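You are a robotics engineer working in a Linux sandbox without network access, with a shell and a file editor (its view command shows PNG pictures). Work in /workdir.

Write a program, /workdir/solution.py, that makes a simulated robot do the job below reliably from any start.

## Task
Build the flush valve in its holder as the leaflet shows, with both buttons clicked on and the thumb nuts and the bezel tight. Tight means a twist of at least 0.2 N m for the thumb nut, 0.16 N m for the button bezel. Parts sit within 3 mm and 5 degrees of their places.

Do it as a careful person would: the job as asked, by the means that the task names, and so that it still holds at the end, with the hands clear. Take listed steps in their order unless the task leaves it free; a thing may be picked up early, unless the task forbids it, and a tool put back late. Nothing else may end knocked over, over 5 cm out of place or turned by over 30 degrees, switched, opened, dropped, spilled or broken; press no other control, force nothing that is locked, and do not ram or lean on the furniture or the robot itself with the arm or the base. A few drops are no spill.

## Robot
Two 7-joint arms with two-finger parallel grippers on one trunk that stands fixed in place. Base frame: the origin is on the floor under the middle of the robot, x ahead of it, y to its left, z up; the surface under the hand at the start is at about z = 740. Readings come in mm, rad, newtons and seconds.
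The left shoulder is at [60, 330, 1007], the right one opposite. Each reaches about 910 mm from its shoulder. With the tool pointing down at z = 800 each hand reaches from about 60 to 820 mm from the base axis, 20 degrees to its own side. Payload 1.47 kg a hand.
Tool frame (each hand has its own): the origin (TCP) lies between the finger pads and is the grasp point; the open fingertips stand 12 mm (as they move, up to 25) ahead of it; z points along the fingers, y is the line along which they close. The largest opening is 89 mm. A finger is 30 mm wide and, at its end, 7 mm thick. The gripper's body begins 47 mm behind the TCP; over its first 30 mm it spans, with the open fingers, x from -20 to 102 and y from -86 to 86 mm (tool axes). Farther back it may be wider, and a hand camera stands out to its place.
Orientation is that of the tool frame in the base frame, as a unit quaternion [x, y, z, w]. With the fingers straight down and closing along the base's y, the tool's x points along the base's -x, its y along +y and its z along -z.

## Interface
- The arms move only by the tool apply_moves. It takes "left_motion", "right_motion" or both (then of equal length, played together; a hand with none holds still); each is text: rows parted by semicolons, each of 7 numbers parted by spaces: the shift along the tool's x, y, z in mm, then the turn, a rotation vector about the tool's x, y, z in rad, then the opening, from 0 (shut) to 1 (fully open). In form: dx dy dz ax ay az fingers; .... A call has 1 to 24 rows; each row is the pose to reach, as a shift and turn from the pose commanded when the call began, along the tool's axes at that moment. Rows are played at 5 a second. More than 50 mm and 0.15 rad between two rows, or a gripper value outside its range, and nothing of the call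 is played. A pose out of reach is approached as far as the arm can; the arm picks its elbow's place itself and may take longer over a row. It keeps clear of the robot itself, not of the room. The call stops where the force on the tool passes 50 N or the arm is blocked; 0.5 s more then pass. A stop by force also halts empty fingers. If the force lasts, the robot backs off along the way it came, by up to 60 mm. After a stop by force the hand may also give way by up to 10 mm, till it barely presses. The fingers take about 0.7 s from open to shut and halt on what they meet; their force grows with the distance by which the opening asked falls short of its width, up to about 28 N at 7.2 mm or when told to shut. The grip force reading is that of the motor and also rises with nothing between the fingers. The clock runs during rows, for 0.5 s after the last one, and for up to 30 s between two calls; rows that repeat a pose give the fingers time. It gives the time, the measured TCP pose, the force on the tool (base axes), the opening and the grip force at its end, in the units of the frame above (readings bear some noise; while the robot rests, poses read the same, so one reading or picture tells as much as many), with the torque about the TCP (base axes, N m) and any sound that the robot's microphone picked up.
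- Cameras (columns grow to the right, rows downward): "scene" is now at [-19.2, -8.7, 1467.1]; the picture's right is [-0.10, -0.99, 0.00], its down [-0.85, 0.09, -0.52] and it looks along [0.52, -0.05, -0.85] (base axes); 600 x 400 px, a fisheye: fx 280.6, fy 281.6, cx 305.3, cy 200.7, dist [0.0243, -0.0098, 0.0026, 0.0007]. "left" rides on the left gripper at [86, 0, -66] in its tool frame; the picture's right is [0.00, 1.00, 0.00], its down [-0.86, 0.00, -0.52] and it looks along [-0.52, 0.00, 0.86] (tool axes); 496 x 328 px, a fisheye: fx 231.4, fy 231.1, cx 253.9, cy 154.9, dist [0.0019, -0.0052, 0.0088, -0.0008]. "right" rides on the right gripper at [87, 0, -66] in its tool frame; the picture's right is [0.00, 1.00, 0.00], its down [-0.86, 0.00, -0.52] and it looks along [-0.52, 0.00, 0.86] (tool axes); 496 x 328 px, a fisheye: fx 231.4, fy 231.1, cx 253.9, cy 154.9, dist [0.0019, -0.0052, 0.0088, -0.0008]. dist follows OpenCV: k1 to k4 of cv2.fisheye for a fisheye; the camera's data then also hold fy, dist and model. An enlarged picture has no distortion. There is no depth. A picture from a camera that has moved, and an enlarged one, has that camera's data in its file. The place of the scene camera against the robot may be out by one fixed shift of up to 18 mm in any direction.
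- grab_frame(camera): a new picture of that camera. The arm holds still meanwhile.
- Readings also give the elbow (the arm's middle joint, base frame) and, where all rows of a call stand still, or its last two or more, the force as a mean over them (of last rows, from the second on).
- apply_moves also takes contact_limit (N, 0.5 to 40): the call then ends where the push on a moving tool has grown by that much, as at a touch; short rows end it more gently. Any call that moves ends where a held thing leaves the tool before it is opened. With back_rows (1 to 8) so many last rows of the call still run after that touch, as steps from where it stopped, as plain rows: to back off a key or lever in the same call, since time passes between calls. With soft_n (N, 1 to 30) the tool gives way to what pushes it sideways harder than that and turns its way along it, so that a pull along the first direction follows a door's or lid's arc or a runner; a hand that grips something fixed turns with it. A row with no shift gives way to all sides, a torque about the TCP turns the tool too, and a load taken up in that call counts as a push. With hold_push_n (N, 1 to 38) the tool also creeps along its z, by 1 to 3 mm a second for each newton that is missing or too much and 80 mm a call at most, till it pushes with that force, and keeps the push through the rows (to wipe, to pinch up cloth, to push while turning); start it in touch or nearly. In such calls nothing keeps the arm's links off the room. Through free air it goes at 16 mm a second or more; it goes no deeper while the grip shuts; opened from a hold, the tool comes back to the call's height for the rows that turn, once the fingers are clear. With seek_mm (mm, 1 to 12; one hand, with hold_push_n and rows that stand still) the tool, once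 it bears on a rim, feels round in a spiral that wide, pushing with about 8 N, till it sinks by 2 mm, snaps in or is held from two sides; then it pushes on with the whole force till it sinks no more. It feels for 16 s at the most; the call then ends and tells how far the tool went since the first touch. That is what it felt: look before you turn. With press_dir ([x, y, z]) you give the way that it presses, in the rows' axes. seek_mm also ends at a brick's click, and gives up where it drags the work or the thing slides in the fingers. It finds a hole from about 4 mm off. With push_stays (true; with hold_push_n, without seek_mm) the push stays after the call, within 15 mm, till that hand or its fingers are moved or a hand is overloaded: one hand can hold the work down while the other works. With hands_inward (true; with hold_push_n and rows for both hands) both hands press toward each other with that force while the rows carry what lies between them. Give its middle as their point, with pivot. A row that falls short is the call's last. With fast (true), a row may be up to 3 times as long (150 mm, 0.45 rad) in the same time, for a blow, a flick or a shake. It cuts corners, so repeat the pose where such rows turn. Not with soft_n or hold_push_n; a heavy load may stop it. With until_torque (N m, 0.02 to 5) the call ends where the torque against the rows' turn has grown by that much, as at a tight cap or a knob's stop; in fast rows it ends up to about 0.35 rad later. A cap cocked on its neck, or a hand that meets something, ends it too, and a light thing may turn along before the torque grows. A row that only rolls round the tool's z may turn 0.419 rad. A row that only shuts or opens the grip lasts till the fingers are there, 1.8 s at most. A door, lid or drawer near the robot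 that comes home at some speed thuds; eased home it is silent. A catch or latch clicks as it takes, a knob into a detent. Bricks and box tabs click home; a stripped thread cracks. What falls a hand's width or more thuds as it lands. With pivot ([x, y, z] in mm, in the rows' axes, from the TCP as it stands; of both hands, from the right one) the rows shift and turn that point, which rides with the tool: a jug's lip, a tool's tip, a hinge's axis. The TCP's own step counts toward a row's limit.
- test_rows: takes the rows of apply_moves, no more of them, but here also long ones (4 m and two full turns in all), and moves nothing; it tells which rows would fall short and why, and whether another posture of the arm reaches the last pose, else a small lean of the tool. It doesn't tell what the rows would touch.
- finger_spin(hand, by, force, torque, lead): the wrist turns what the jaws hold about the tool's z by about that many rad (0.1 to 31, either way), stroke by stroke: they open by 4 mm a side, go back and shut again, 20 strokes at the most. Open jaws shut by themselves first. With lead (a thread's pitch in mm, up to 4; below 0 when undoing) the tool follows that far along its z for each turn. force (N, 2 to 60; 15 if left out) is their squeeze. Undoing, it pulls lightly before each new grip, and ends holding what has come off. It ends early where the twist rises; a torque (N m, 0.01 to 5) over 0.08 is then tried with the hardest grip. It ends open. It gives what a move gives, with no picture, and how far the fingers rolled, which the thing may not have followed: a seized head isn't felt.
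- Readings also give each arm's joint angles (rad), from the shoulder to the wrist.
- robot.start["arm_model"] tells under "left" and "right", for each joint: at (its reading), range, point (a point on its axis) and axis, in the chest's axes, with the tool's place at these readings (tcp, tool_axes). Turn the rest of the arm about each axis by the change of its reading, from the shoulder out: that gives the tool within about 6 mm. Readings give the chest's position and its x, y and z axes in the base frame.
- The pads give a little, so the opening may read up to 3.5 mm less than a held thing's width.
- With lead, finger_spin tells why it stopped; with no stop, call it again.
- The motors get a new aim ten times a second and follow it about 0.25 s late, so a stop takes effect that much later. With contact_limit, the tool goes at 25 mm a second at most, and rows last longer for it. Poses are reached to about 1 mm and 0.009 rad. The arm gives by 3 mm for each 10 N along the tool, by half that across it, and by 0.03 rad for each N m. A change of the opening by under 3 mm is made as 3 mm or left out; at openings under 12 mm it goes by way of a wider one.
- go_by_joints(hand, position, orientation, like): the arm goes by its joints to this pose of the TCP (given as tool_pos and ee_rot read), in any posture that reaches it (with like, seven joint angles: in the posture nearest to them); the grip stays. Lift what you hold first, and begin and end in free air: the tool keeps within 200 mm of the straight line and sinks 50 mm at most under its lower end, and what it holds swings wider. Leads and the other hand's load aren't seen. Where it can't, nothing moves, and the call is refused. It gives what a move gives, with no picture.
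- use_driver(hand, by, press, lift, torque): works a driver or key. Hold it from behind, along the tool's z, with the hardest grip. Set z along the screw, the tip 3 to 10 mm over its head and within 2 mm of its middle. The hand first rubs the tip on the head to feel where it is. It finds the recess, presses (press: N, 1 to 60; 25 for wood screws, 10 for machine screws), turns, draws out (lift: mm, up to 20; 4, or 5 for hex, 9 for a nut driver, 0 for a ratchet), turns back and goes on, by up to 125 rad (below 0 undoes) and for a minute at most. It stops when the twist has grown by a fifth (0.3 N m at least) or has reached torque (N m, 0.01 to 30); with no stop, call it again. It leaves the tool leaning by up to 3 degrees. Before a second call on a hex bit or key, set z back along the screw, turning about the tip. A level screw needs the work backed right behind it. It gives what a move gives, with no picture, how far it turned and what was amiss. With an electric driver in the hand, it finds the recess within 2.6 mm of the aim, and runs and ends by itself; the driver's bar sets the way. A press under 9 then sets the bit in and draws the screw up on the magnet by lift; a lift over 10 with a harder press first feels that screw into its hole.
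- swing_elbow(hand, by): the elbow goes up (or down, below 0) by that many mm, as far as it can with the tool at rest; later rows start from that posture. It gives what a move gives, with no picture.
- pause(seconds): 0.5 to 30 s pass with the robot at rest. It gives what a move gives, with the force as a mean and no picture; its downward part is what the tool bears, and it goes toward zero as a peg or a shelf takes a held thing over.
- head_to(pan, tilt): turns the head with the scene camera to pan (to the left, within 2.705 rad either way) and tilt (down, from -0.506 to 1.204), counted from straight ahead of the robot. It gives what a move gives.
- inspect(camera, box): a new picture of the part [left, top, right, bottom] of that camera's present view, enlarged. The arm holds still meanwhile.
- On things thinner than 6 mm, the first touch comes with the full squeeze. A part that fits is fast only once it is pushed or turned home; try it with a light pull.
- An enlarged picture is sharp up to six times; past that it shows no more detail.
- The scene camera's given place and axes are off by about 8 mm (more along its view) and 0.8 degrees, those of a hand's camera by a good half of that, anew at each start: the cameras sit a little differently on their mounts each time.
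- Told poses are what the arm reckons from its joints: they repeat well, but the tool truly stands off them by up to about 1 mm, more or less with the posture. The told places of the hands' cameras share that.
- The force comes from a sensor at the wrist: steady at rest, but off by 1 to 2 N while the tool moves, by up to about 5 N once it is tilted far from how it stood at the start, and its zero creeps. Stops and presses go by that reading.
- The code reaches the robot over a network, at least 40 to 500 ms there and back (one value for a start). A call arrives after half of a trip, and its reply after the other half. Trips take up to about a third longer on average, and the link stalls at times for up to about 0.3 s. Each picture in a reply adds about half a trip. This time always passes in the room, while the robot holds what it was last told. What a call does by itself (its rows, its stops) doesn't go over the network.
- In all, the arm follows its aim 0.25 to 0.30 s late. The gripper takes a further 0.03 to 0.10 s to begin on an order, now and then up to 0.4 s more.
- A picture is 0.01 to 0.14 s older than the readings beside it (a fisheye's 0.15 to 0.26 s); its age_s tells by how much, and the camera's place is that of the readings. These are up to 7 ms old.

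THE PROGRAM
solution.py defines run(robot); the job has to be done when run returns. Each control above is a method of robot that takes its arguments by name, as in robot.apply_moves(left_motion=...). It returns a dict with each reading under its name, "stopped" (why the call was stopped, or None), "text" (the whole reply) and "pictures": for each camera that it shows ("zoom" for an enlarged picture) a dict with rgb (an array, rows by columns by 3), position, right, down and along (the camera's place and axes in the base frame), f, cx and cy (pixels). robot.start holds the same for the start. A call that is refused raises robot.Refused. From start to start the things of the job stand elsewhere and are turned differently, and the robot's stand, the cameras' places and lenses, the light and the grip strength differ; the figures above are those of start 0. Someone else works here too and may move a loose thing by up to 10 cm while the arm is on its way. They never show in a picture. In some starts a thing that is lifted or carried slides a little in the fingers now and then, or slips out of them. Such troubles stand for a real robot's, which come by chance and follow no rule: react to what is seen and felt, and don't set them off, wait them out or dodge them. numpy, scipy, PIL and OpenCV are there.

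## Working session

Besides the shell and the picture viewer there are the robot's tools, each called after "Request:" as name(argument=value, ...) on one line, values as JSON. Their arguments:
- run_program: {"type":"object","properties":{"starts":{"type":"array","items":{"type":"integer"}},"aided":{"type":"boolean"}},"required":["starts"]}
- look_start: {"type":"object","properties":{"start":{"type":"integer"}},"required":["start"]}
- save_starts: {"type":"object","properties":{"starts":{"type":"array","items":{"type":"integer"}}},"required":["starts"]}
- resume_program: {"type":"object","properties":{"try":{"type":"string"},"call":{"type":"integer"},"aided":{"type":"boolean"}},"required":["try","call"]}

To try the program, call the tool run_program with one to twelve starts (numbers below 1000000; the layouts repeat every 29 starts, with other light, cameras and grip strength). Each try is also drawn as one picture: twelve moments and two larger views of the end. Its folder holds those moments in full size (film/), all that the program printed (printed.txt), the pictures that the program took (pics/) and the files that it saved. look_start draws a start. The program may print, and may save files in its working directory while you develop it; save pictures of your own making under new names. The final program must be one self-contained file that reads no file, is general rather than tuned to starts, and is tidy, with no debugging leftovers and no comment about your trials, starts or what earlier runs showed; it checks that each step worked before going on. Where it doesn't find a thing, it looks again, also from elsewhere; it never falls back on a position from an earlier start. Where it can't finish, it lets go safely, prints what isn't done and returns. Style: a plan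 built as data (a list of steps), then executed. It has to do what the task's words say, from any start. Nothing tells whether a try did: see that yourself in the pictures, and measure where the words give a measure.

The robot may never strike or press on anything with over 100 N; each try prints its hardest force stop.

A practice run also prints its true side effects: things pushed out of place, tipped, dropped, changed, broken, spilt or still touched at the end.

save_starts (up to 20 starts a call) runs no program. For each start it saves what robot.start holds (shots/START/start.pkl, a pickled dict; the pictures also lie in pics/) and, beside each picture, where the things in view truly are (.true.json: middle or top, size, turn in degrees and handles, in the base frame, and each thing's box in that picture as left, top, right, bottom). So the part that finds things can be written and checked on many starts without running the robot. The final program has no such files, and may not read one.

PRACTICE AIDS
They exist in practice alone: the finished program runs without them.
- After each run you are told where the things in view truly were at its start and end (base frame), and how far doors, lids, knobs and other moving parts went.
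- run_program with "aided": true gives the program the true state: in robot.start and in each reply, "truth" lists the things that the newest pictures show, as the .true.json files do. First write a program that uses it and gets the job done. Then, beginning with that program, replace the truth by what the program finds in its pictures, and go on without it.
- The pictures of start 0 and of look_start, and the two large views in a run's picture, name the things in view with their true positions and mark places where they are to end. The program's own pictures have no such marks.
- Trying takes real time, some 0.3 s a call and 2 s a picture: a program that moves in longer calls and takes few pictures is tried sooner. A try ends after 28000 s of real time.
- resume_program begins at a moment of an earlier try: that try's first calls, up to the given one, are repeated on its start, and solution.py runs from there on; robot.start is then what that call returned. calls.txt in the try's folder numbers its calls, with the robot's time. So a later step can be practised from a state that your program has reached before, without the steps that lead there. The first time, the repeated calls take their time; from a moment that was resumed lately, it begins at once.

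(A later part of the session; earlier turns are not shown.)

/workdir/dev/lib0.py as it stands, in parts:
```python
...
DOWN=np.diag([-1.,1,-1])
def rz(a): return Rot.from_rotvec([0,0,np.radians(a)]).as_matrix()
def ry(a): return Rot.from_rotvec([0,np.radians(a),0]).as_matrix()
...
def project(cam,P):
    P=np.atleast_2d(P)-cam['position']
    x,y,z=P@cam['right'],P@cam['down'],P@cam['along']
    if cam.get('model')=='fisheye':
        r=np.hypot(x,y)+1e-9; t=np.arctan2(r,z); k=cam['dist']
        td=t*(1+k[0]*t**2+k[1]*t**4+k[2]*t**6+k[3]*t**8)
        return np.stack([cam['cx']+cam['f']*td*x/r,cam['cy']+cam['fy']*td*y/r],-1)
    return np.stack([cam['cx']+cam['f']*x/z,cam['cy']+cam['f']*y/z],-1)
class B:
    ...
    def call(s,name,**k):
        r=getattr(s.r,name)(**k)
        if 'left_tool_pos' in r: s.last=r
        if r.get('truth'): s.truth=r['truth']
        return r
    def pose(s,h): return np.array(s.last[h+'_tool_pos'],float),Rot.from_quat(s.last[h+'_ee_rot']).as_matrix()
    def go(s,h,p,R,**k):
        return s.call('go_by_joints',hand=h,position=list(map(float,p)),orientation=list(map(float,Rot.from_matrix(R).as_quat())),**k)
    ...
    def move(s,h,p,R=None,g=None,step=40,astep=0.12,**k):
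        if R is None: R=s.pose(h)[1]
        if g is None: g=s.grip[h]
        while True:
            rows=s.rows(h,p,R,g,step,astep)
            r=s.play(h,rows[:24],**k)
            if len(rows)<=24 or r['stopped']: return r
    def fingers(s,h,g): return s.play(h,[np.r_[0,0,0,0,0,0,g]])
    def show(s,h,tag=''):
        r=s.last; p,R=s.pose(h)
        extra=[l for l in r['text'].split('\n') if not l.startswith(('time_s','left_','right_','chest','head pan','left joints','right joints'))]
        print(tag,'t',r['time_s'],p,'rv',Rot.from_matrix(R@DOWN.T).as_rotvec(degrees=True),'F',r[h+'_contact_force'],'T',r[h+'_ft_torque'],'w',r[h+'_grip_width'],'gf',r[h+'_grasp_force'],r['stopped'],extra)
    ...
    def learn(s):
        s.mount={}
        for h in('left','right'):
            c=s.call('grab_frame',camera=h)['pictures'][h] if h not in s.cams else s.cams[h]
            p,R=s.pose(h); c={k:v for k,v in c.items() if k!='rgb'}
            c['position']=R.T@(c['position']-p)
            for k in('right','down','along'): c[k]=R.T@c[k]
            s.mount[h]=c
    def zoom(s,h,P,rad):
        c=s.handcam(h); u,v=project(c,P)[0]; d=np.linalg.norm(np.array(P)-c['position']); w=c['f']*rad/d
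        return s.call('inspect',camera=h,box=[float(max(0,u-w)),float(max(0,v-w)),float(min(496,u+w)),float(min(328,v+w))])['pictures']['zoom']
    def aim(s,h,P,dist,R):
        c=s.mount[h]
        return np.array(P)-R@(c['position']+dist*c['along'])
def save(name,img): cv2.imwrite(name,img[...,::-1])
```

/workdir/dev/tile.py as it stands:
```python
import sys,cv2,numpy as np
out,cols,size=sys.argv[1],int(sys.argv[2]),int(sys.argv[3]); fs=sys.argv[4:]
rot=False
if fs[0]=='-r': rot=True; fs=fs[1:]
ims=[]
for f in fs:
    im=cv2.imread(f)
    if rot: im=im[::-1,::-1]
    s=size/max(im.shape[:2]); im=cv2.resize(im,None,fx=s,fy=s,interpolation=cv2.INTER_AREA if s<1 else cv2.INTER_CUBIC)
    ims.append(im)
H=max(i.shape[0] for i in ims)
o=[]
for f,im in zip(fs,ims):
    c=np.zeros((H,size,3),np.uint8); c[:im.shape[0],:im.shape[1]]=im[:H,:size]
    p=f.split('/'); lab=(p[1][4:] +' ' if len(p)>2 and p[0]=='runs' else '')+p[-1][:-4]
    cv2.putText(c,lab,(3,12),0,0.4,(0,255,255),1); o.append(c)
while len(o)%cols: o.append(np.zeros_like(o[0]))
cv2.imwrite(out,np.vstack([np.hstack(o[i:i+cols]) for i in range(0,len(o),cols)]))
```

Request:
run_program(starts=[0], aided=true)

```text
start 0: the program ran to its end; ended at 81 s after 56 calls; force stops 0; side effects: none; picture: runs/006_start0/film.png
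truly, at the start (base frame, mm): valve seal middle [436.0, 218.0, 748.0], turned 138.0 degrees; overflow tube middle [662.0, 234.0, 789.0], turned -7.0 degrees; large float middle [573.0, 275.0, 753.0], turned 86.0 degrees; float collar middle [553.0, 161.0, 747.0], turned 123.0 degrees; small float middle [724.0, 34.0, 751.0], turned 97.0 degrees; float collar middle [578.0, 352.0, 747.0], turned 17.0 degrees; column spacer middle [683.0, 101.0, 790.0], turned -64.0 degrees; push rod middle [565.0, -266.0, 763.0], turned -90.0 degrees; column spacer middle [683.0, -153.0, 790.0], turned 174.0 degrees; push rod middle [565.0, -314.0, 763.0], turned -90.0 degrees; valve bridge middle [496.0, -42.0, 755.0], turned -99.0 degrees; thumb nut middle [631.0, -218.0, 747.0], turned -66.0 degrees; thumb nut middle [734.0, -110.0, 747.0], turned -101.0 degrees; small flush button middle [513.0, -218.0, 749.0], turned -94.0 degrees; large flush button middle [497.0, -333.0, 752.0], turned 127.0 degrees; button bezel middle [704.0, -393.0, 756.0], turned 129.0 degrees
truly, at the end (base frame, mm): valve seal middle [436.0, 218.0, 748.0], turned 138.0 degrees; overflow tube middle [662.0, 234.0, 789.0], turned -7.0 degrees; large float middle [573.0, 275.0, 753.0], turned 86.0 degrees; float collar middle [553.0, 161.0, 747.0], turned 123.0 degrees; small float middle [724.0, 34.0, 751.0], turned 97.0 degrees; float collar middle [578.0, 352.0, 747.0], turned 17.0 degrees; column spacer middle [683.0, 101.0, 790.0], turned -64.0 degrees; push rod middle [565.0, -266.0, 763.0], turned -90.0 degrees; column spacer middle [683.0, -153.0, 790.0], turned 174.0 degrees; push rod middle [565.0, -314.0, 763.0], turned -90.0 degrees; valve bridge middle [496.0, -42.0, 755.0], turned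 -99.0 degrees; thumb nut middle [631.0, -218.0, 747.0], turned -66.0 degrees; thumb nut middle [734.0, -110.0, 747.0], turned -101.0 degrees; small flush button middle [513.0, -218.0, 749.0], turned -94.0 degrees; large flush button middle [497.0, -333.0, 752.0], turned 127.0 degrees; button bezel middle [704.0, -393.0, 756.0], turned 129.0 degrees
 [0.0, 0.2, 0.3] T [-0.03, 0.0, -0.01] w 88.7 gf 0.1 None []
moved t 57.2 [450.5 199.6 999.9] rv [-0.11  0.11  0.11] F [0.2, 0.2, 0.1] T [-0.05, 0.02, -0.01] w 88.7 gf 0.1 None []
  pause t 58.5 [ 450.5  199.6 1000. ] rv [-0.11  0.11  0.23] F [-0.1, 0.1, 0.4] T [-0.03, -0.03, -0.01] w 88.7 gf 0.0 None []
  pause t 59.7 [ 450.5  199.6 1000. ] rv [-0.11  0.11  0.11] F [0.1, 0.3, 0.2] T [-0.06, 0.01, -0.01] w 88.7 gf 0.1 None []
  pause t 61.0 [ 450.5  199.6 1000. ] rv [-0.11  0.11  0.23] F [-0.1, 0.3, 0.4] T [-0.05, -0.02, -0.01] w 88.7 gf 0.1 None []
moved t 63.0 [449.6 199.6 864.6] rv [-0.11  0.11  0.23] F [-0.2, 0.4, 0.4] T [-0.06, -0.03, 0.0] w 88.7 gf 0.1 None []
  pause t 64.2 [449.8 199.5 865. ] rv [-0.11  0.11  0.23] F [-0.2, 0.4, 0.4] T [-0.07, -0.03, 0.0] w 88.7 gf 0.1 None []
  pause t 65.5 [449.8 199.5 865. ] rv [-0.11  0.11  0.23] F [-0.4, 0.4, 0.4] T [-0.06, -0.05, 0.0] w 88.7 gf 0.1 None []
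  pause t 66.7 [449.8 199.5 865. ] rv [-0.11  0.11  0.23] F [-0.2, 0.3, 0.5] T [-0.05, -0.03, 0.0] w 88.7 gf 0.1 None []
moved t 67.7 [448.8 199.6 865. ] rv [-0.11  0.    0.23] F [-0.2, 0.2, 0.1] T [-0.04, -0.03, -0.01] w 88.7 gf 0.1 None []
  pause t 68.9 [448.8 199.6 864.9] rv [-0.11  0.11  0.23] F [0.0, 0.4, 0.3] T [-0.07, -0.01, -0.01] w 88.7 gf 0.1 None []
  pause t 70.2 [448.8 199.6 864.9] rv [-0.11  0.11  0.23] F [-0.1, 0.3, 0.3] T [-0.05, -0.01, -0.01] w 88.7 gf 0.1 None []
  pause t 71.4 [448.8 199.6 864.9] rv [-0.11  0.11  0.23] F [-0.2, 0.3, 0.5] T [-0.06, -0.03, -0.01] w 88.7 gf 0.0 None []
moved t 72.4 [448.8 199.6 864.9] rv [-0.11  0.11  0.23] F [-0.1, 0.2, 0.3] T [-0.04, -0.01, -0.01] w 88.7 gf 0.0 None []
  pause t 73.7 [448.8 199.6 864.9] rv [-0.11  0.11  0.23] F [-0.1, 0.4, 0.3] T [-0.07, -0.02, -0.01] w 88.7 gf 0.1 None []
  pause t 74.9 [448.8 199.6 864.9] rv [-0.11  0.11  0.23] F [0.1, 0.3, 0.4] T [-0.06, 0.0, -0.01] w 88.7 gf 0.0 None []
  pause t 76.2 [448.8 199.6 864.9] rv [-0.11  0.11  0.23] F [-0.1, 0.5, 0.3] T [-0.08, -0.02, -0.01] w 88.7 gf 0.0 None []
moved t 77.1 [449.2 199.4 865. ] rv [ -0.11   0.   -17.36] F [0.2, 0.2, 0.5] T [-0.04, 0.01, 0.0] w 88.7 gf 0.0 None []
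  pause t 78.4 [449.2 199.7 865. ] rv [ -0.11   0.   -17.25] F [0.3, 0.2, 0.4] T [-0.03, 0.03, 0.0] w 88.7 gf 0.2 None []
  pause t 79.6 [449.2 199.6 865. ] rv [ -0.12   0.   -17.14] F [0.3, 0.2, 0.4] T [-0.03, 0.03, 0.0] w 88.7 gf 0.1 None []
  pause t 80.9 [449.2 199.6 865. ] rv [ -0.12   0.   -17.14] F [0.2, 0.4, 0.4] T [-0.06, 0.02, 0.0] w 88.7 gf 0.1 None []
```

```bash
cd /workdir; cut -c1-110 runs/006_start0/printed.txt | head -18; cat > /tmp/g.py <<'E'
exec(open('dev/lib0.py').read())
import pickle
o=pickle.load(open('runs/006_start0/grip.pkl','rb'))
ims=[]
for (name,g),(pic,(p,R),w) in o.items():
    if (name,g) not in (('camside',1),('camside',0.25),('edge',0.25),('camside',0.5)): continue
    # rectify onto tool plane, 2.2 px/mm
    s=2.2
    zz,aa=np.meshgrid(np.arange(-240,50,1/s),np.arange(-110,130,1/s))
    P=np.stack([aa*(name=='edge'),aa*(name!='edge'),zz],-1).reshape(-1,3)@R.T+p
    uv=project(pic,P).reshape(*zz.shape,2).astype(np.float32)
    im=cv2.remap(pic['rgb'],uv[...,0],uv[...,1],cv2.INTER_CUBIC).copy()
    im=(255*(im/255.)**0.7).astype(np.uint8)
    for z in range(-240,50,20):
        x=int((z+240)*s); im[:,x]=im[:,x]*0.6+np.array([100,0,0]); cv2.putText(im,str(z),(x-10,10),0,0.35,(255,255,0))
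    for a in range(-100,130,20):
        y=int((a+110)*s); im[y]=im[y]*0.6+np.array([100,0,0]); cv2.putText(im,str(a),(0,y),0,0.35,(255,255,0))
    cv2.putText(im,f'{name} {w}',(40,40),0,0.6,(255,255,0))
    ims.append(im)
save('pics/t1.png',np.vstack([np.hstack(ims[:2]),np.hstack(ims[2:4])]))
E
python3 /tmp/g.py
```

```text
camside t 10.5 [ 314.5  -69.7 1070.4] rv [-83.42  40.2   40.2 ] F [0.9, -0.3, 2.2] T [0.35, 0.04, -0.13] w 88.
camside t 14.0 [ 314.5  -69.7 1070.4] rv [-83.42  40.2   40.2 ] F [0.8, -0.3, 2.2] T [0.35, 0.04, -0.12] w 43.
camside t 17.3 [ 314.5  -69.7 1070.4] rv [-83.42  40.2   40.2 ] F [0.5, -0.4, 2.0] T [0.32, 0.04, -0.08] w 22.
camside t 20.6 [ 314.5  -69.7 1070.4] rv [-83.42  40.2   40.2 ] F [0.8, -0.3, 2.2] T [0.35, 0.04, -0.12] w 0.0
edge t 30.0 [ 314.8  -69.3 1069.8] rv [-86.15 -30.09 -29.97] F [1.0, -0.4, 1.9] T [0.31, 0.05, -0.15] w 88.7 g
edge t 33.5 [ 314.8  -69.3 1069.8] rv [-86.15 -30.09 -29.97] F [0.6, -0.3, 2.0] T [0.33, 0.05, -0.1] w 43.9 gf
edge t 36.8 [ 314.8  -69.3 1069.8] rv [-86.15 -30.09 -29.97] F [0.6, -0.3, 1.9] T [0.32, 0.05, -0.1] w 22.0 gf
edge t 40.1 [ 314.8  -69.3 1069.8] rv [-86.15 -30.09 -29.97] F [0.9, -0.5, 1.9] T [0.31, 0.05, -0.15] w 0.0 gf
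settled t 48.6 [ 450.   199.9 1000.2] rv [-0.23  0.23  0.11] F [-0.7, 0.1, 0.8] T [-0.03, -0.12, -0.01] w 88.7
moved t 50.7 [ 450.6   66.9 1000.9] rv [-0.11  0.11  0.23] F [0.0, 0.0, 0.0] T [-0.01, 0.0, -0.01] w 88.7 gf 0
  pause t 52.0 [ 450.6   66.8 1000.9] rv [-0.11  0.11  0.23] F [0.1, -0.2, 0.0] T [0.02, 0.01, -0.01] w 88.7 g
  pause t 53.2 [ 450.6   66.8 1000.9] rv [-0.11  0.11  0.23] F [0.0, -0.1, 0.2] T [0.0, 0.0, -0.01] w 88.7 gf 
  pause t 54.5 [ 450.6   66.8 1000.9] rv [-0.11  0.11  0.23] F [0.0, 0.2, 0.3] T [-0.03, 0.0, -0.01] w 88.7 gf
moved t 57.2 [450.5 199.6 999.9] rv [-0.11  0.11  0.11] F [0.2, 0.2, 0.1] T [-0.05, 0.02, -0.01] w 88.7 gf 0.1
  pause t 58.5 [ 450.5  199.6 1000. ] rv [-0.11  0.11  0.23] F [-0.1, 0.1, 0.4] T [-0.03, -0.03, -0.01] w 88.7
  pause t 59.7 [ 450.5  199.6 1000. ] rv [-0.11  0.11  0.11] F [0.1, 0.3, 0.2] T [-0.06, 0.01, -0.01] w 88.7 g
  pause t 61.0 [ 450.5  199.6 1000. ] rv [-0.11  0.11  0.23] F [-0.1, 0.3, 0.4] T [-0.05, -0.02, -0.01] w 88.7
moved t 63.0 [449.6 199.6 864.6] rv [-0.11  0.11  0.23] F [-0.2, 0.4, 0.4] T [-0.06, -0.03, 0.0] w 88.7 gf 0.1
```

View /workdir/pics/t1.png

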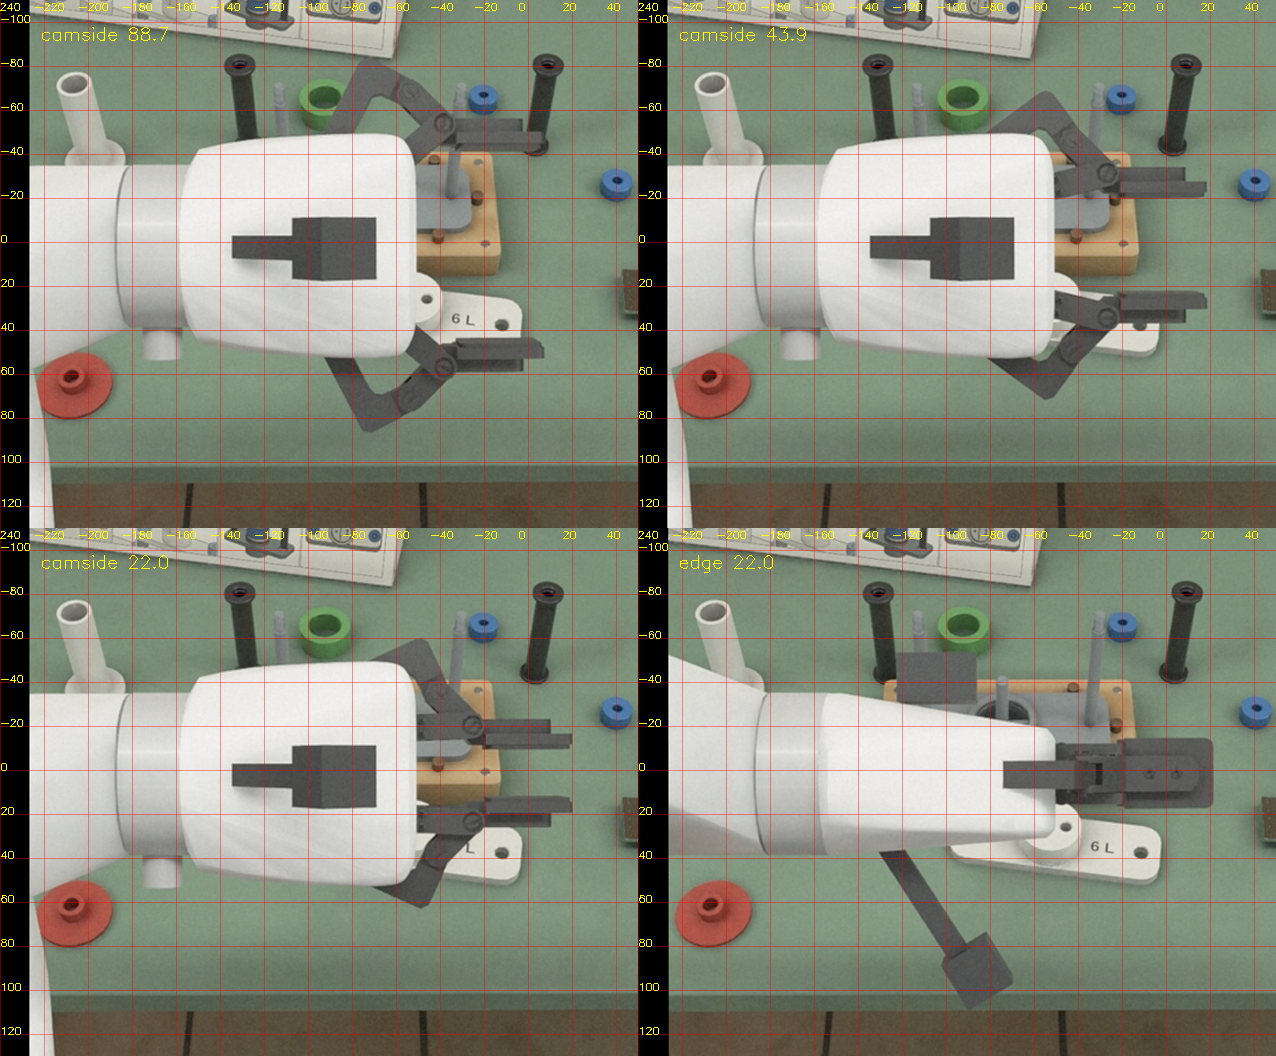

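```bash
cd /workdir; D=runs/006_start0; python3 dev/tile.py pics/t1.png 2 500 $D/g_edge_1.png $D/g_edge_0.png
```

```text
(no output)
```

View /workdir/pics/t1.png

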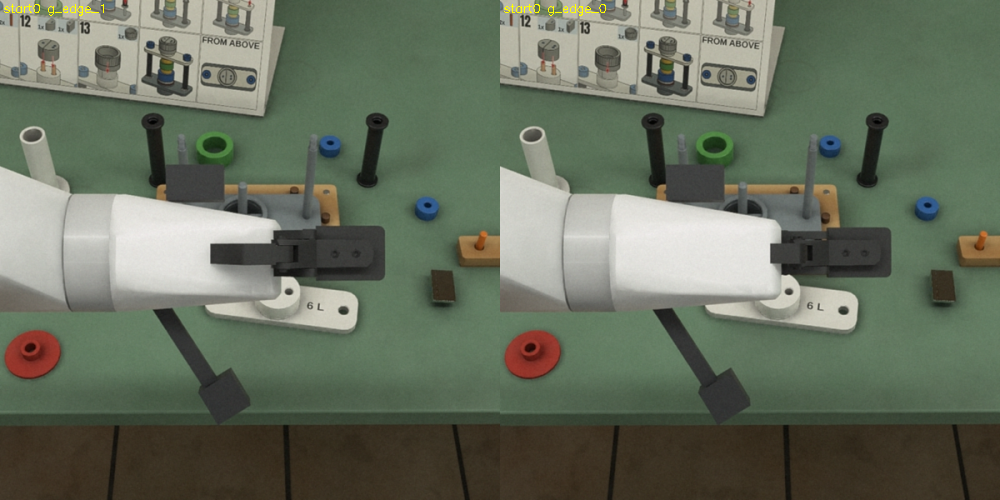

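```bash
cd /workdir; cat > dev/e3.py <<'E'
import pickle
def run(robot):
    b=B(robot); b.learn()
    T={}
    for t in robot.start['truth']: T.setdefault(t['name'],t['centre'])
    out=[]
    def snap(h,tag,P,rad):
        b.call('pause',seconds=0.5)
        pic=b.zoom(h,P,rad); out.append(dict(tag=tag,h=h,pic=pic,pose=b.pose(h),q=b.last[h+'_joint angles'],w=b.last[h+'_grip_width']))
    H=np.array([595,-5,790.])
    for h,o in (('left','right'),('right','left')):
        b.go(o,[330,-380 if o=='right' else 380,1100],DOWN)
        b.go(h,[560,0,1010],DOWN)
        sg=1 if h=='left' else -1
        for yaw in (0,60,120,180,240):
            R=rz(yaw)@DOWN
            b.move(h,[580,-5,985],R,astep=0.14); b.show(h,yaw)
            snap(h,'holder',H,125)
        for yaw,tilt in ((180,-20),(180,-40),(90,0),(0,20)):
            R=ry(tilt)@rz(yaw)@DOWN
            p=b.aim(h,H,290,R)
            b.move(h,p,R,astep=0.14); b.show(h,(yaw,tilt))
            snap(h,'holder',H,125)
        b.move(h,[560,0,1010],DOWN)
        for g in (1,0.5,0.25,0):
            b.fingers(h,g); p,R=b.pose(h); snap(h,'fingers',p+R@[0,0,15],60)
        b.fingers(h,1)
    pickle.dump(dict(views=out,mount=b.mount,start={k:{a:c for a,c in v.items() if a!='rgb'} for k,v in robot.start['pictures'].items()}),open('cal.pkl','wb'))
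E
cat dev/lib0.py dev/e3.py > solution.py
```

```text
(no output)
```

Request:
run_program(starts=[0], aided=true)

```text
start 0: the program ran to its end; ended at 104 s after 86 calls; force stops 0; side effects: none; picture: runs/007_start0/film.png
truly, at the start (base frame, mm): valve seal middle [436.0, 218.0, 748.0], turned 138.0 degrees; overflow tube middle [662.0, 234.0, 789.0], turned -7.0 degrees; large float middle [573.0, 275.0, 753.0], turned 86.0 degrees; float collar middle [553.0, 161.0, 747.0], turned 123.0 degrees; small float middle [724.0, 34.0, 751.0], turned 97.0 degrees; float collar middle [578.0, 352.0, 747.0], turned 17.0 degrees; column spacer middle [683.0, 101.0, 790.0], turned -64.0 degrees; push rod middle [565.0, -266.0, 763.0], turned -90.0 degrees; column spacer middle [683.0, -153.0, 790.0], turned 174.0 degrees; push rod middle [565.0, -314.0, 763.0], turned -90.0 degrees; valve bridge middle [496.0, -42.0, 755.0], turned -99.0 degrees; thumb nut middle [631.0, -218.0, 747.0], turned -66.0 degrees; thumb nut middle [734.0, -110.0, 747.0], turned -101.0 degrees; small flush button middle [513.0, -218.0, 749.0], turned -94.0 degrees; large flush button middle [497.0, -333.0, 752.0], turned 127.0 degrees; button bezel middle [704.0, -393.0, 756.0], turned 129.0 degrees
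truly, at the end (base frame, mm): valve seal middle [436.0, 218.0, 748.0], turned 138.0 degrees; overflow tube middle [662.0, 234.0, 789.0], turned -7.0 degrees; large float middle [573.0, 275.0, 753.0], turned 86.0 degrees; float collar middle [553.0, 161.0, 747.0], turned 123.0 degrees; small float middle [724.0, 34.0, 751.0], turned 97.0 degrees; float collar middle [578.0, 352.0, 747.0], turned 17.0 degrees; column spacer middle [683.0, 101.0, 790.0], turned -64.0 degrees; push rod middle [565.0, -266.0, 763.0], turned -90.0 degrees; column spacer middle [683.0, -153.0, 790.0], turned 174.0 degrees; push rod middle [565.0, -314.0, 763.0], turned -90.0 degrees; valve bridge middle [496.0, -42.0, 755.0], turned -99.0 degrees; thumb nut middle [631.0, -218.0, 747.0], turned -66.0 degrees; thumb nut middle [734.0, -110.0, 747.0], turned -101.0 degrees; small flush button middle [513.0, -218.0, 749.0], turned -94.0 degrees; large flush button middle [497.0, -333.0, 752.0], turned 127.0 degrees; button bezel middle [704.0, -393.0, 756.0], turned 129.0 degrees
9, -0.7, 0.5] T [0.1, 0.16, 0.06] w 88.7 gf 0.1 None []
(90, 0) t 35.2 [595.7 -68.8 970.3] rv [ 0.13  0.   90.24] F [-0.3, 0.2, -0.4] T [-0.02, -0.04, 0.01] w 88.7 gf 0.0 None []
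(0, 20) t 39.4 [596.1 -26.  978.2] rv [-0.12 14.18 30.1 ] F [-0.2, 0.4, 0.2] T [-0.07, -0.04, 0.01] w 88.7 gf 0.1 None ['left hand out of reach, approached as far as the arm can: row 9 (row 9: the arm is stretched; short by 5.0 mm and 0.14 rad)']
0 t 63.1 [580.2  -4.4 985.8] rv [0.   0.34 0.11] F [-0.2, -0.1, 0.3] T [0.02, -0.02, 0.0] w 88.7 gf 0.0 None []
60 t 68.0 [579.8  -5.3 983.4] rv [-0.12 -0.24 59.9 ] F [0.0, 0.0, 0.3] T [0.0, -0.01, 0.0] w 88.7 gf 0.0 None []
120 t 71.3 [579.8  -5.1 983.2] rv [-0.12 -0.24 60.93] F [-0.1, 0.0, 0.1] T [0.0, -0.01, 0.0] w 88.7 gf 0.2 None ['right hand out of reach, approached as far as the arm can: row 1 (row 1: joint 7 at its end (1 is at the shoulder); short by 0.0 mm and 0.122 rad)']
180 t 74.0 [579.9  -5.2 983.2] rv [-0.12 -0.24 60.93] F [-0.1, 0.1, 0.2] T [-0.02, -0.02, 0.0] w 88.7 gf 0.0 None ['right hand out of reach, approached as far as the arm can: row 1 (row 1: joint 7 at its end (1 is at the shoulder); short by 0.0 mm and 0.14 rad)']
240 t 76.6 [579.9  -5.2 983.2] rv [-0.12 -0.24 60.93] F [-0.2, 0.0, 0.1] T [0.0, -0.02, 0.0] w 88.7 gf 0.1 None ['right hand out of reach, approached as far as the arm can: row 1 (row 1: joint 7 at its end (1 is at the shoulder); short by 0.0 mm and 0.14 rad)']
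(180, -20) t 79.2 [579.9  -5.2 983.2] rv [-0.12 -0.24 60.93] F [-0.2, 0.0, 0.0] T [-0.01, -0.03, 0.0] w 88.7 gf 0.0 None ['right hand out of reach, approached as far as the arm can: row 1 (row 1: joint 7 at its end (1 is at the shoulder); short by 1.0 mm and 0.14 rad)']
(180, -40) t 81.8 [579.9  -5.2 983.2] rv [-0.12 -0.24 60.93] F [0.0, 0.1, 0.1] T [-0.01, 0.0, -0.01] w 88.7 gf 0.1 None ['right hand out of reach, approached as far as the arm can: row 1 (row 1: joint 7 at its end (1 is at the shoulder); short by 3.0 mm and 0.14 rad)']
(90, 0) t 84.4 [579.9  -5.2 983.2] rv [-0.12 -0.24 60.93] F [-0.2, 0.1, 0.2] T [-0.02, -0.03, -0.01] w 88.7 gf 0.2 None ['right hand out of reach, approached as far as the arm can: row 1 (row 1: joint 7 at its end (1 is at the shoulder); short by 16.0 mm and 0.122 rad)']
(0, 20) t 88.0 [590.5  -6.8 982.4] rv [-0.12 14.31 18.69] F [0.3, 0.6, 0.2] T [-0.08, 0.04, -0.01] w 88.7 gf 0.0 None ['right hand out of reach, approached as far as the arm can: row 6 (row 6: the arm is stretched; short by 2.0 mm and 0.07 rad)']
```

```bash
cd /workdir; cut -c1-150 runs/007_start0/printed.txt | head -8; python3 - <<'E'
import pickle,cv2,numpy as np
d=pickle.load(open('runs/007_start0/cal.pkl','rb'))
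V=d['views']
print([(v['tag'],v['h'],v['pic']['rgb'].shape) for v in V][:13]); print(d['mount'])
for i in (0,1,3,5,6,7,9,11): cv2.imwrite(f'/tmp/v{i:02d}.png',V[i]['pic']['rgb'][...,::-1])
E
python3 dev/tile.py pics/t1.png 4 450 /tmp/v0[013567].png /tmp/v09.png /tmp/v11.png
```

```text
0 t 6.0 [580.   -5.2 985.9] rv [ 0.   -0.11  0.23] F [0.0, 0.0, 0.3] T [-0.01, -0.01, 0.0] w 88.7 gf 0.0 None []
60 t 10.8 [579.6  -4.6 984.3] rv [ 0.   0.  60.1] F [-0.3, -0.1, 0.0] T [0.0, -0.05, -0.02] w 88.7 gf 0.1 None []
120 t 14.8 [580.1  -5.3 983.8] rv [  0.     0.28 120.1 ] F [-0.1, 0.4, 0.5] T [-0.06, -0.03, 0.0] w 88.7 gf 0.0 None []
180 t 18.8 [580.2  -5.  985.7] rv [  -0.18   -0.   -179.89] F [-0.1, -0.3, 0.3] T [0.03, -0.01, -0.01] w 88.7 gf 0.1 None []
240 t 22.8 [579.3  -5.1 984.6] rv [   0.14    0.42 -119.74] F [0.1, 0.1, 0.5] T [0.0, 0.02, -0.01] w 88.7 gf 0.0 None []
(180, -20) t 27.0 [592.7  -3.6 981.7] rv [-31.67   0.18 177.08] F [0.0, -0.4, 0.8] T [0.06, 0.04, 0.01] w 88.7 gf 0.2 None []
(180, -40) t 30.0 [527.1  -3.3 970.5] rv [-61.34  -0.18 169.1 ] F [0.9, -0.7, 0.5] T [0.1, 0.16, 0.06] w 88.7 gf 0.1 None []
(90, 0) t 35.2 [595.7 -68.8 970.3] rv [ 0.13  0.   90.24] F [-0.3, 0.2, -0.4] T [-0.02, -0.04, 0.01] w 88.7 gf 0.0 None []
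[('holder', 'left', (496, 496, 3)), ('holder', 'left', (496, 496, 3)), ('holder', 'left', (496, 496, 3)), ('holder', 'left', (496, 496, 3)), ('holder', 'left', (496, 496, 3)), ('holder', 'left', (496, 496, 3)), ('holder', 'left', (496, 496, 3)), ('holder', 'left', (496, 496, 3)), ('holder', 'left', (496, 496, 3)), ('fingers', 'left', (496, 496, 3)), ('fingers', 'left', (496, 496, 3)), ('fingers', 'left', (496, 496, 3)), ('fingers', 'left', (496, 496, 3))]
{'left': {'position': array([ 86.4,   0.8, -66.5]), 'right': array([-5.0e-04,  1.0e+00, -1.1e-03]), 'down': array([-0.8558, -0.001 , -0.5173]), 'along': array([-5.173e-01,  6.000e-04,  8.558e-01]), 'f': 231.4, 'cx': 253.9, 'cy': 154.9, 'fy': 231.1, 'dist': array([ 0.0019, -0.0052,  0.0088, -0.0008]), 'model': 'fisheye', 'age_s': 0.248}, 'right': {'position': array([ 86.7996264 ,  -0.27359963, -67.5       ]), 'right': array([ 2.0000160e-04,  1.0000016e+00, -1.0000000e-03]), 'down': array([-8.55802488e-01, -3.88397512e-04, -5.17300000e-01]), 'along': array([-0.51729917,  0.0009346 ,  0.8558    ]), 'f': 231.4, 'cx': 253.9, 'cy': 154.9, 'fy': 231.1, 'dist': array([ 0.0019, -0.0052,  0.0088, -0.0008]), 'model': 'fisheye', 'age_s': 0.168}}
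```

View /workdir/pics/t1.png

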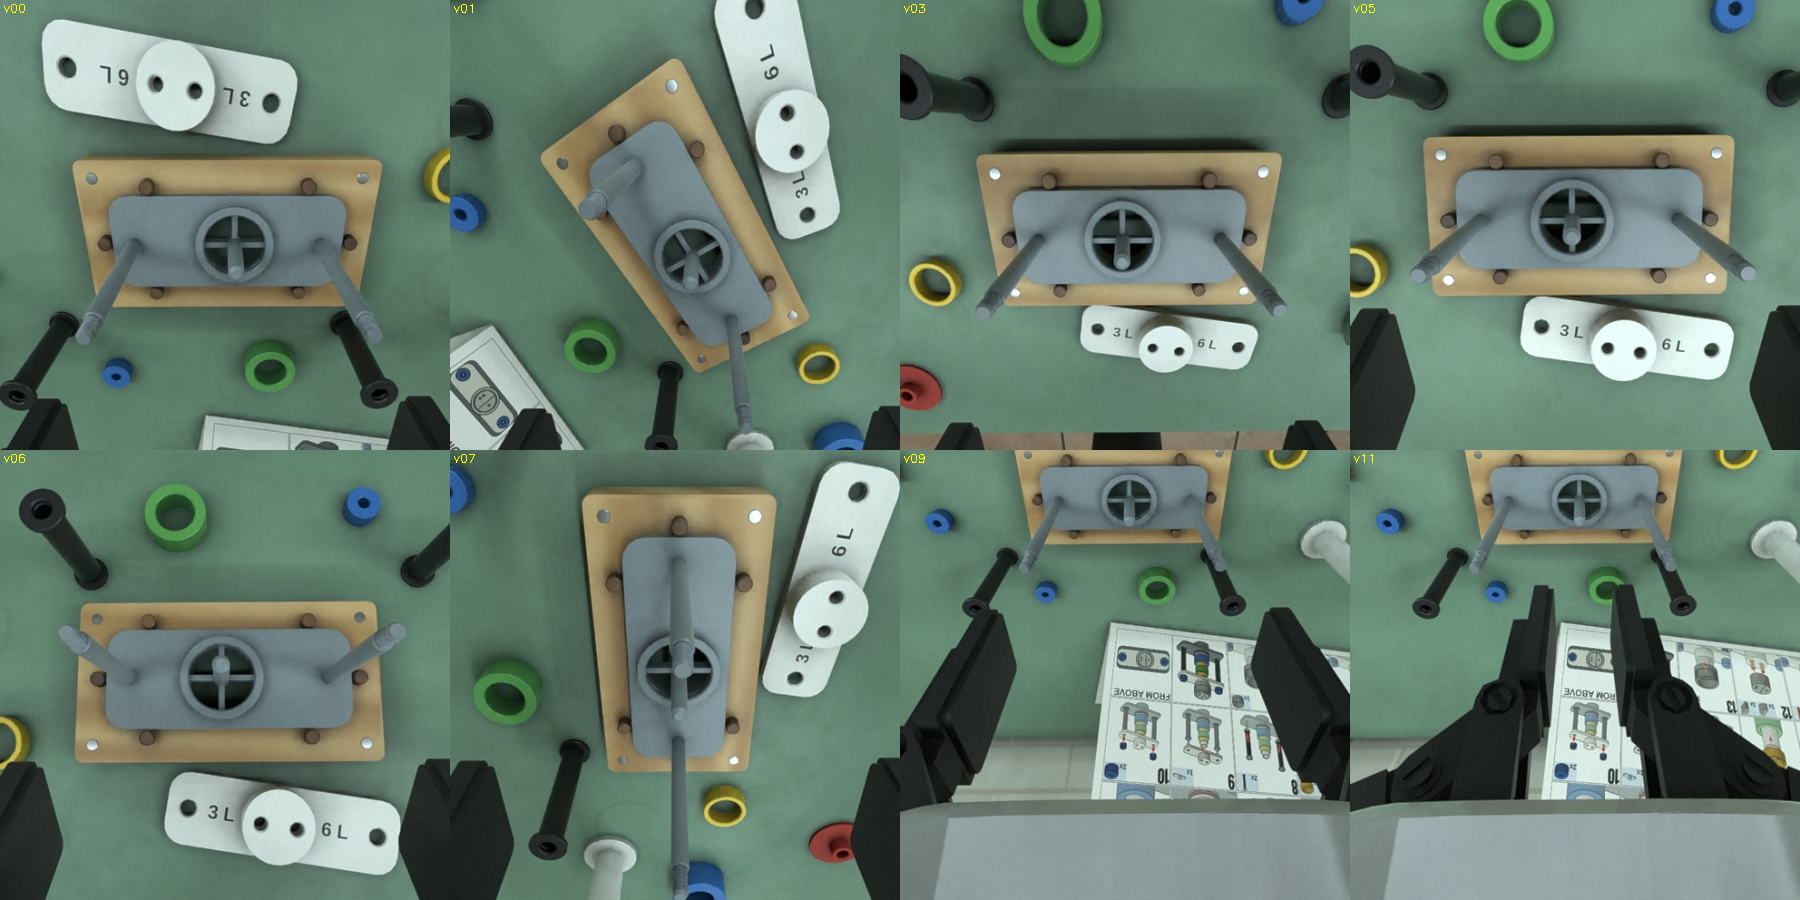

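```bash
cd /workdir; cat > /tmp/r.py <<'E'
exec(open('dev/lib0.py').read())
import pickle
d=pickle.load(open('runs/007_start0/cal.pkl','rb')); V=d['views']
for v in V[:9]+V[13:16]:
    p,R=v['pose']; c=v['pic']; print(v['h'],R.T@(c['position']-p),np.round(R.T@c['along']*100,2),np.round(R.T@c['right']*100,2),c['f'],c['cx'],c['cy'],c['age_s'])
ims=[]
for i,z in ((6,772),(0,772)):
    pic=V[i]['pic']; s=4.5
    yy,xx=np.meshgrid(np.arange(115,-115,-1/s),np.arange(65,-65,-1/s))
    P=np.stack([xx+595,yy-5,xx*0+z],-1).reshape(-1,3)
    uv=project(pic,P).reshape(*xx.shape,2).astype(np.float32)
    im=cv2.remap(pic['rgb'],uv[...,0],uv[...,1],cv2.INTER_CUBIC).copy()
    for y in range(-110,120,10):
        u=int((115-y)*s); im[:,u]=im[:,u]*0.7+np.array([70,0,0]); cv2.putText(im,str(y),(u-10,10),0,0.35,(255,255,0))
    for x in range(-60,70,10):
        u=int((65-x)*s); im[u]=im[u]*0.7+np.array([70,0,0]); cv2.putText(im,str(x),(0,u),0,0.35,(255,255,0))
    ims.append(im)
save('pics/t1.png',np.vstack(ims))
E
python3 /tmp/r.py
```

```text
left [ 86.17   0.84 -66.17] [-51.64   0.14  85.63] [  0.06 100.    -0.14] 445.6 250.0 355.5 0.236
left [ 86.59   0.73 -66.5 ] [-51.71   0.12  85.59] [  0.09 100.    -0.09] 429.7 282.2 369.2 0.229
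left [ 86.39   0.69 -66.43] [-51.79   0.04  85.55] [  0.05 100.    -0.01] 415.4 283.5 383.6 0.251
left [ 86.44   0.43 -66.45] [-51.63   0.01  85.65] [  0.14 100.     0.07] 414.8 250.9 387.6 0.229
left [ 86.6    0.61 -66.43] [-51.71  -0.07  85.6 ] [  0.11 100.     0.14] 417.5 217.4 384.4 0.25
left [ 86.34   0.56 -66.6 ] [-51.76  -0.1   85.56] [ -0.04 100.     0.09] 500.9 248.2 245.4 0.222
left [ 86.37   0.72 -66.42] [-51.7   -0.19  85.6 ] [ -0.17 100.     0.13] 502.3 246.3 248.9 0.241
left [ 86.1   0.5 -66.5] [-51.83   0.09  85.52] [ -0.05 100.    -0.14] 503.5 247.8 247.6 0.232
left [ 86.27   0.6  -66.23] [-51.71   0.06  85.59] [ -0.03 100.    -0.1 ] 485.6 233.9 267.1 0.244
right [ 86.81  -0.43 -67.68] [-51.8    0.1   85.54] [ -0.02 100.    -0.12] 449.5 249.8 352.9 0.168
right [ 86.82  -0.74 -67.61] [-51.66   0.08  85.62] [-0.04 99.99 -0.12] 430.7 277.4 368.6 0.179
right [ 86.88  -0.71 -67.61] [-51.72   0.03  85.59] [ -0.05 100.    -0.09] 429.9 277.1 368.6 0.168
```

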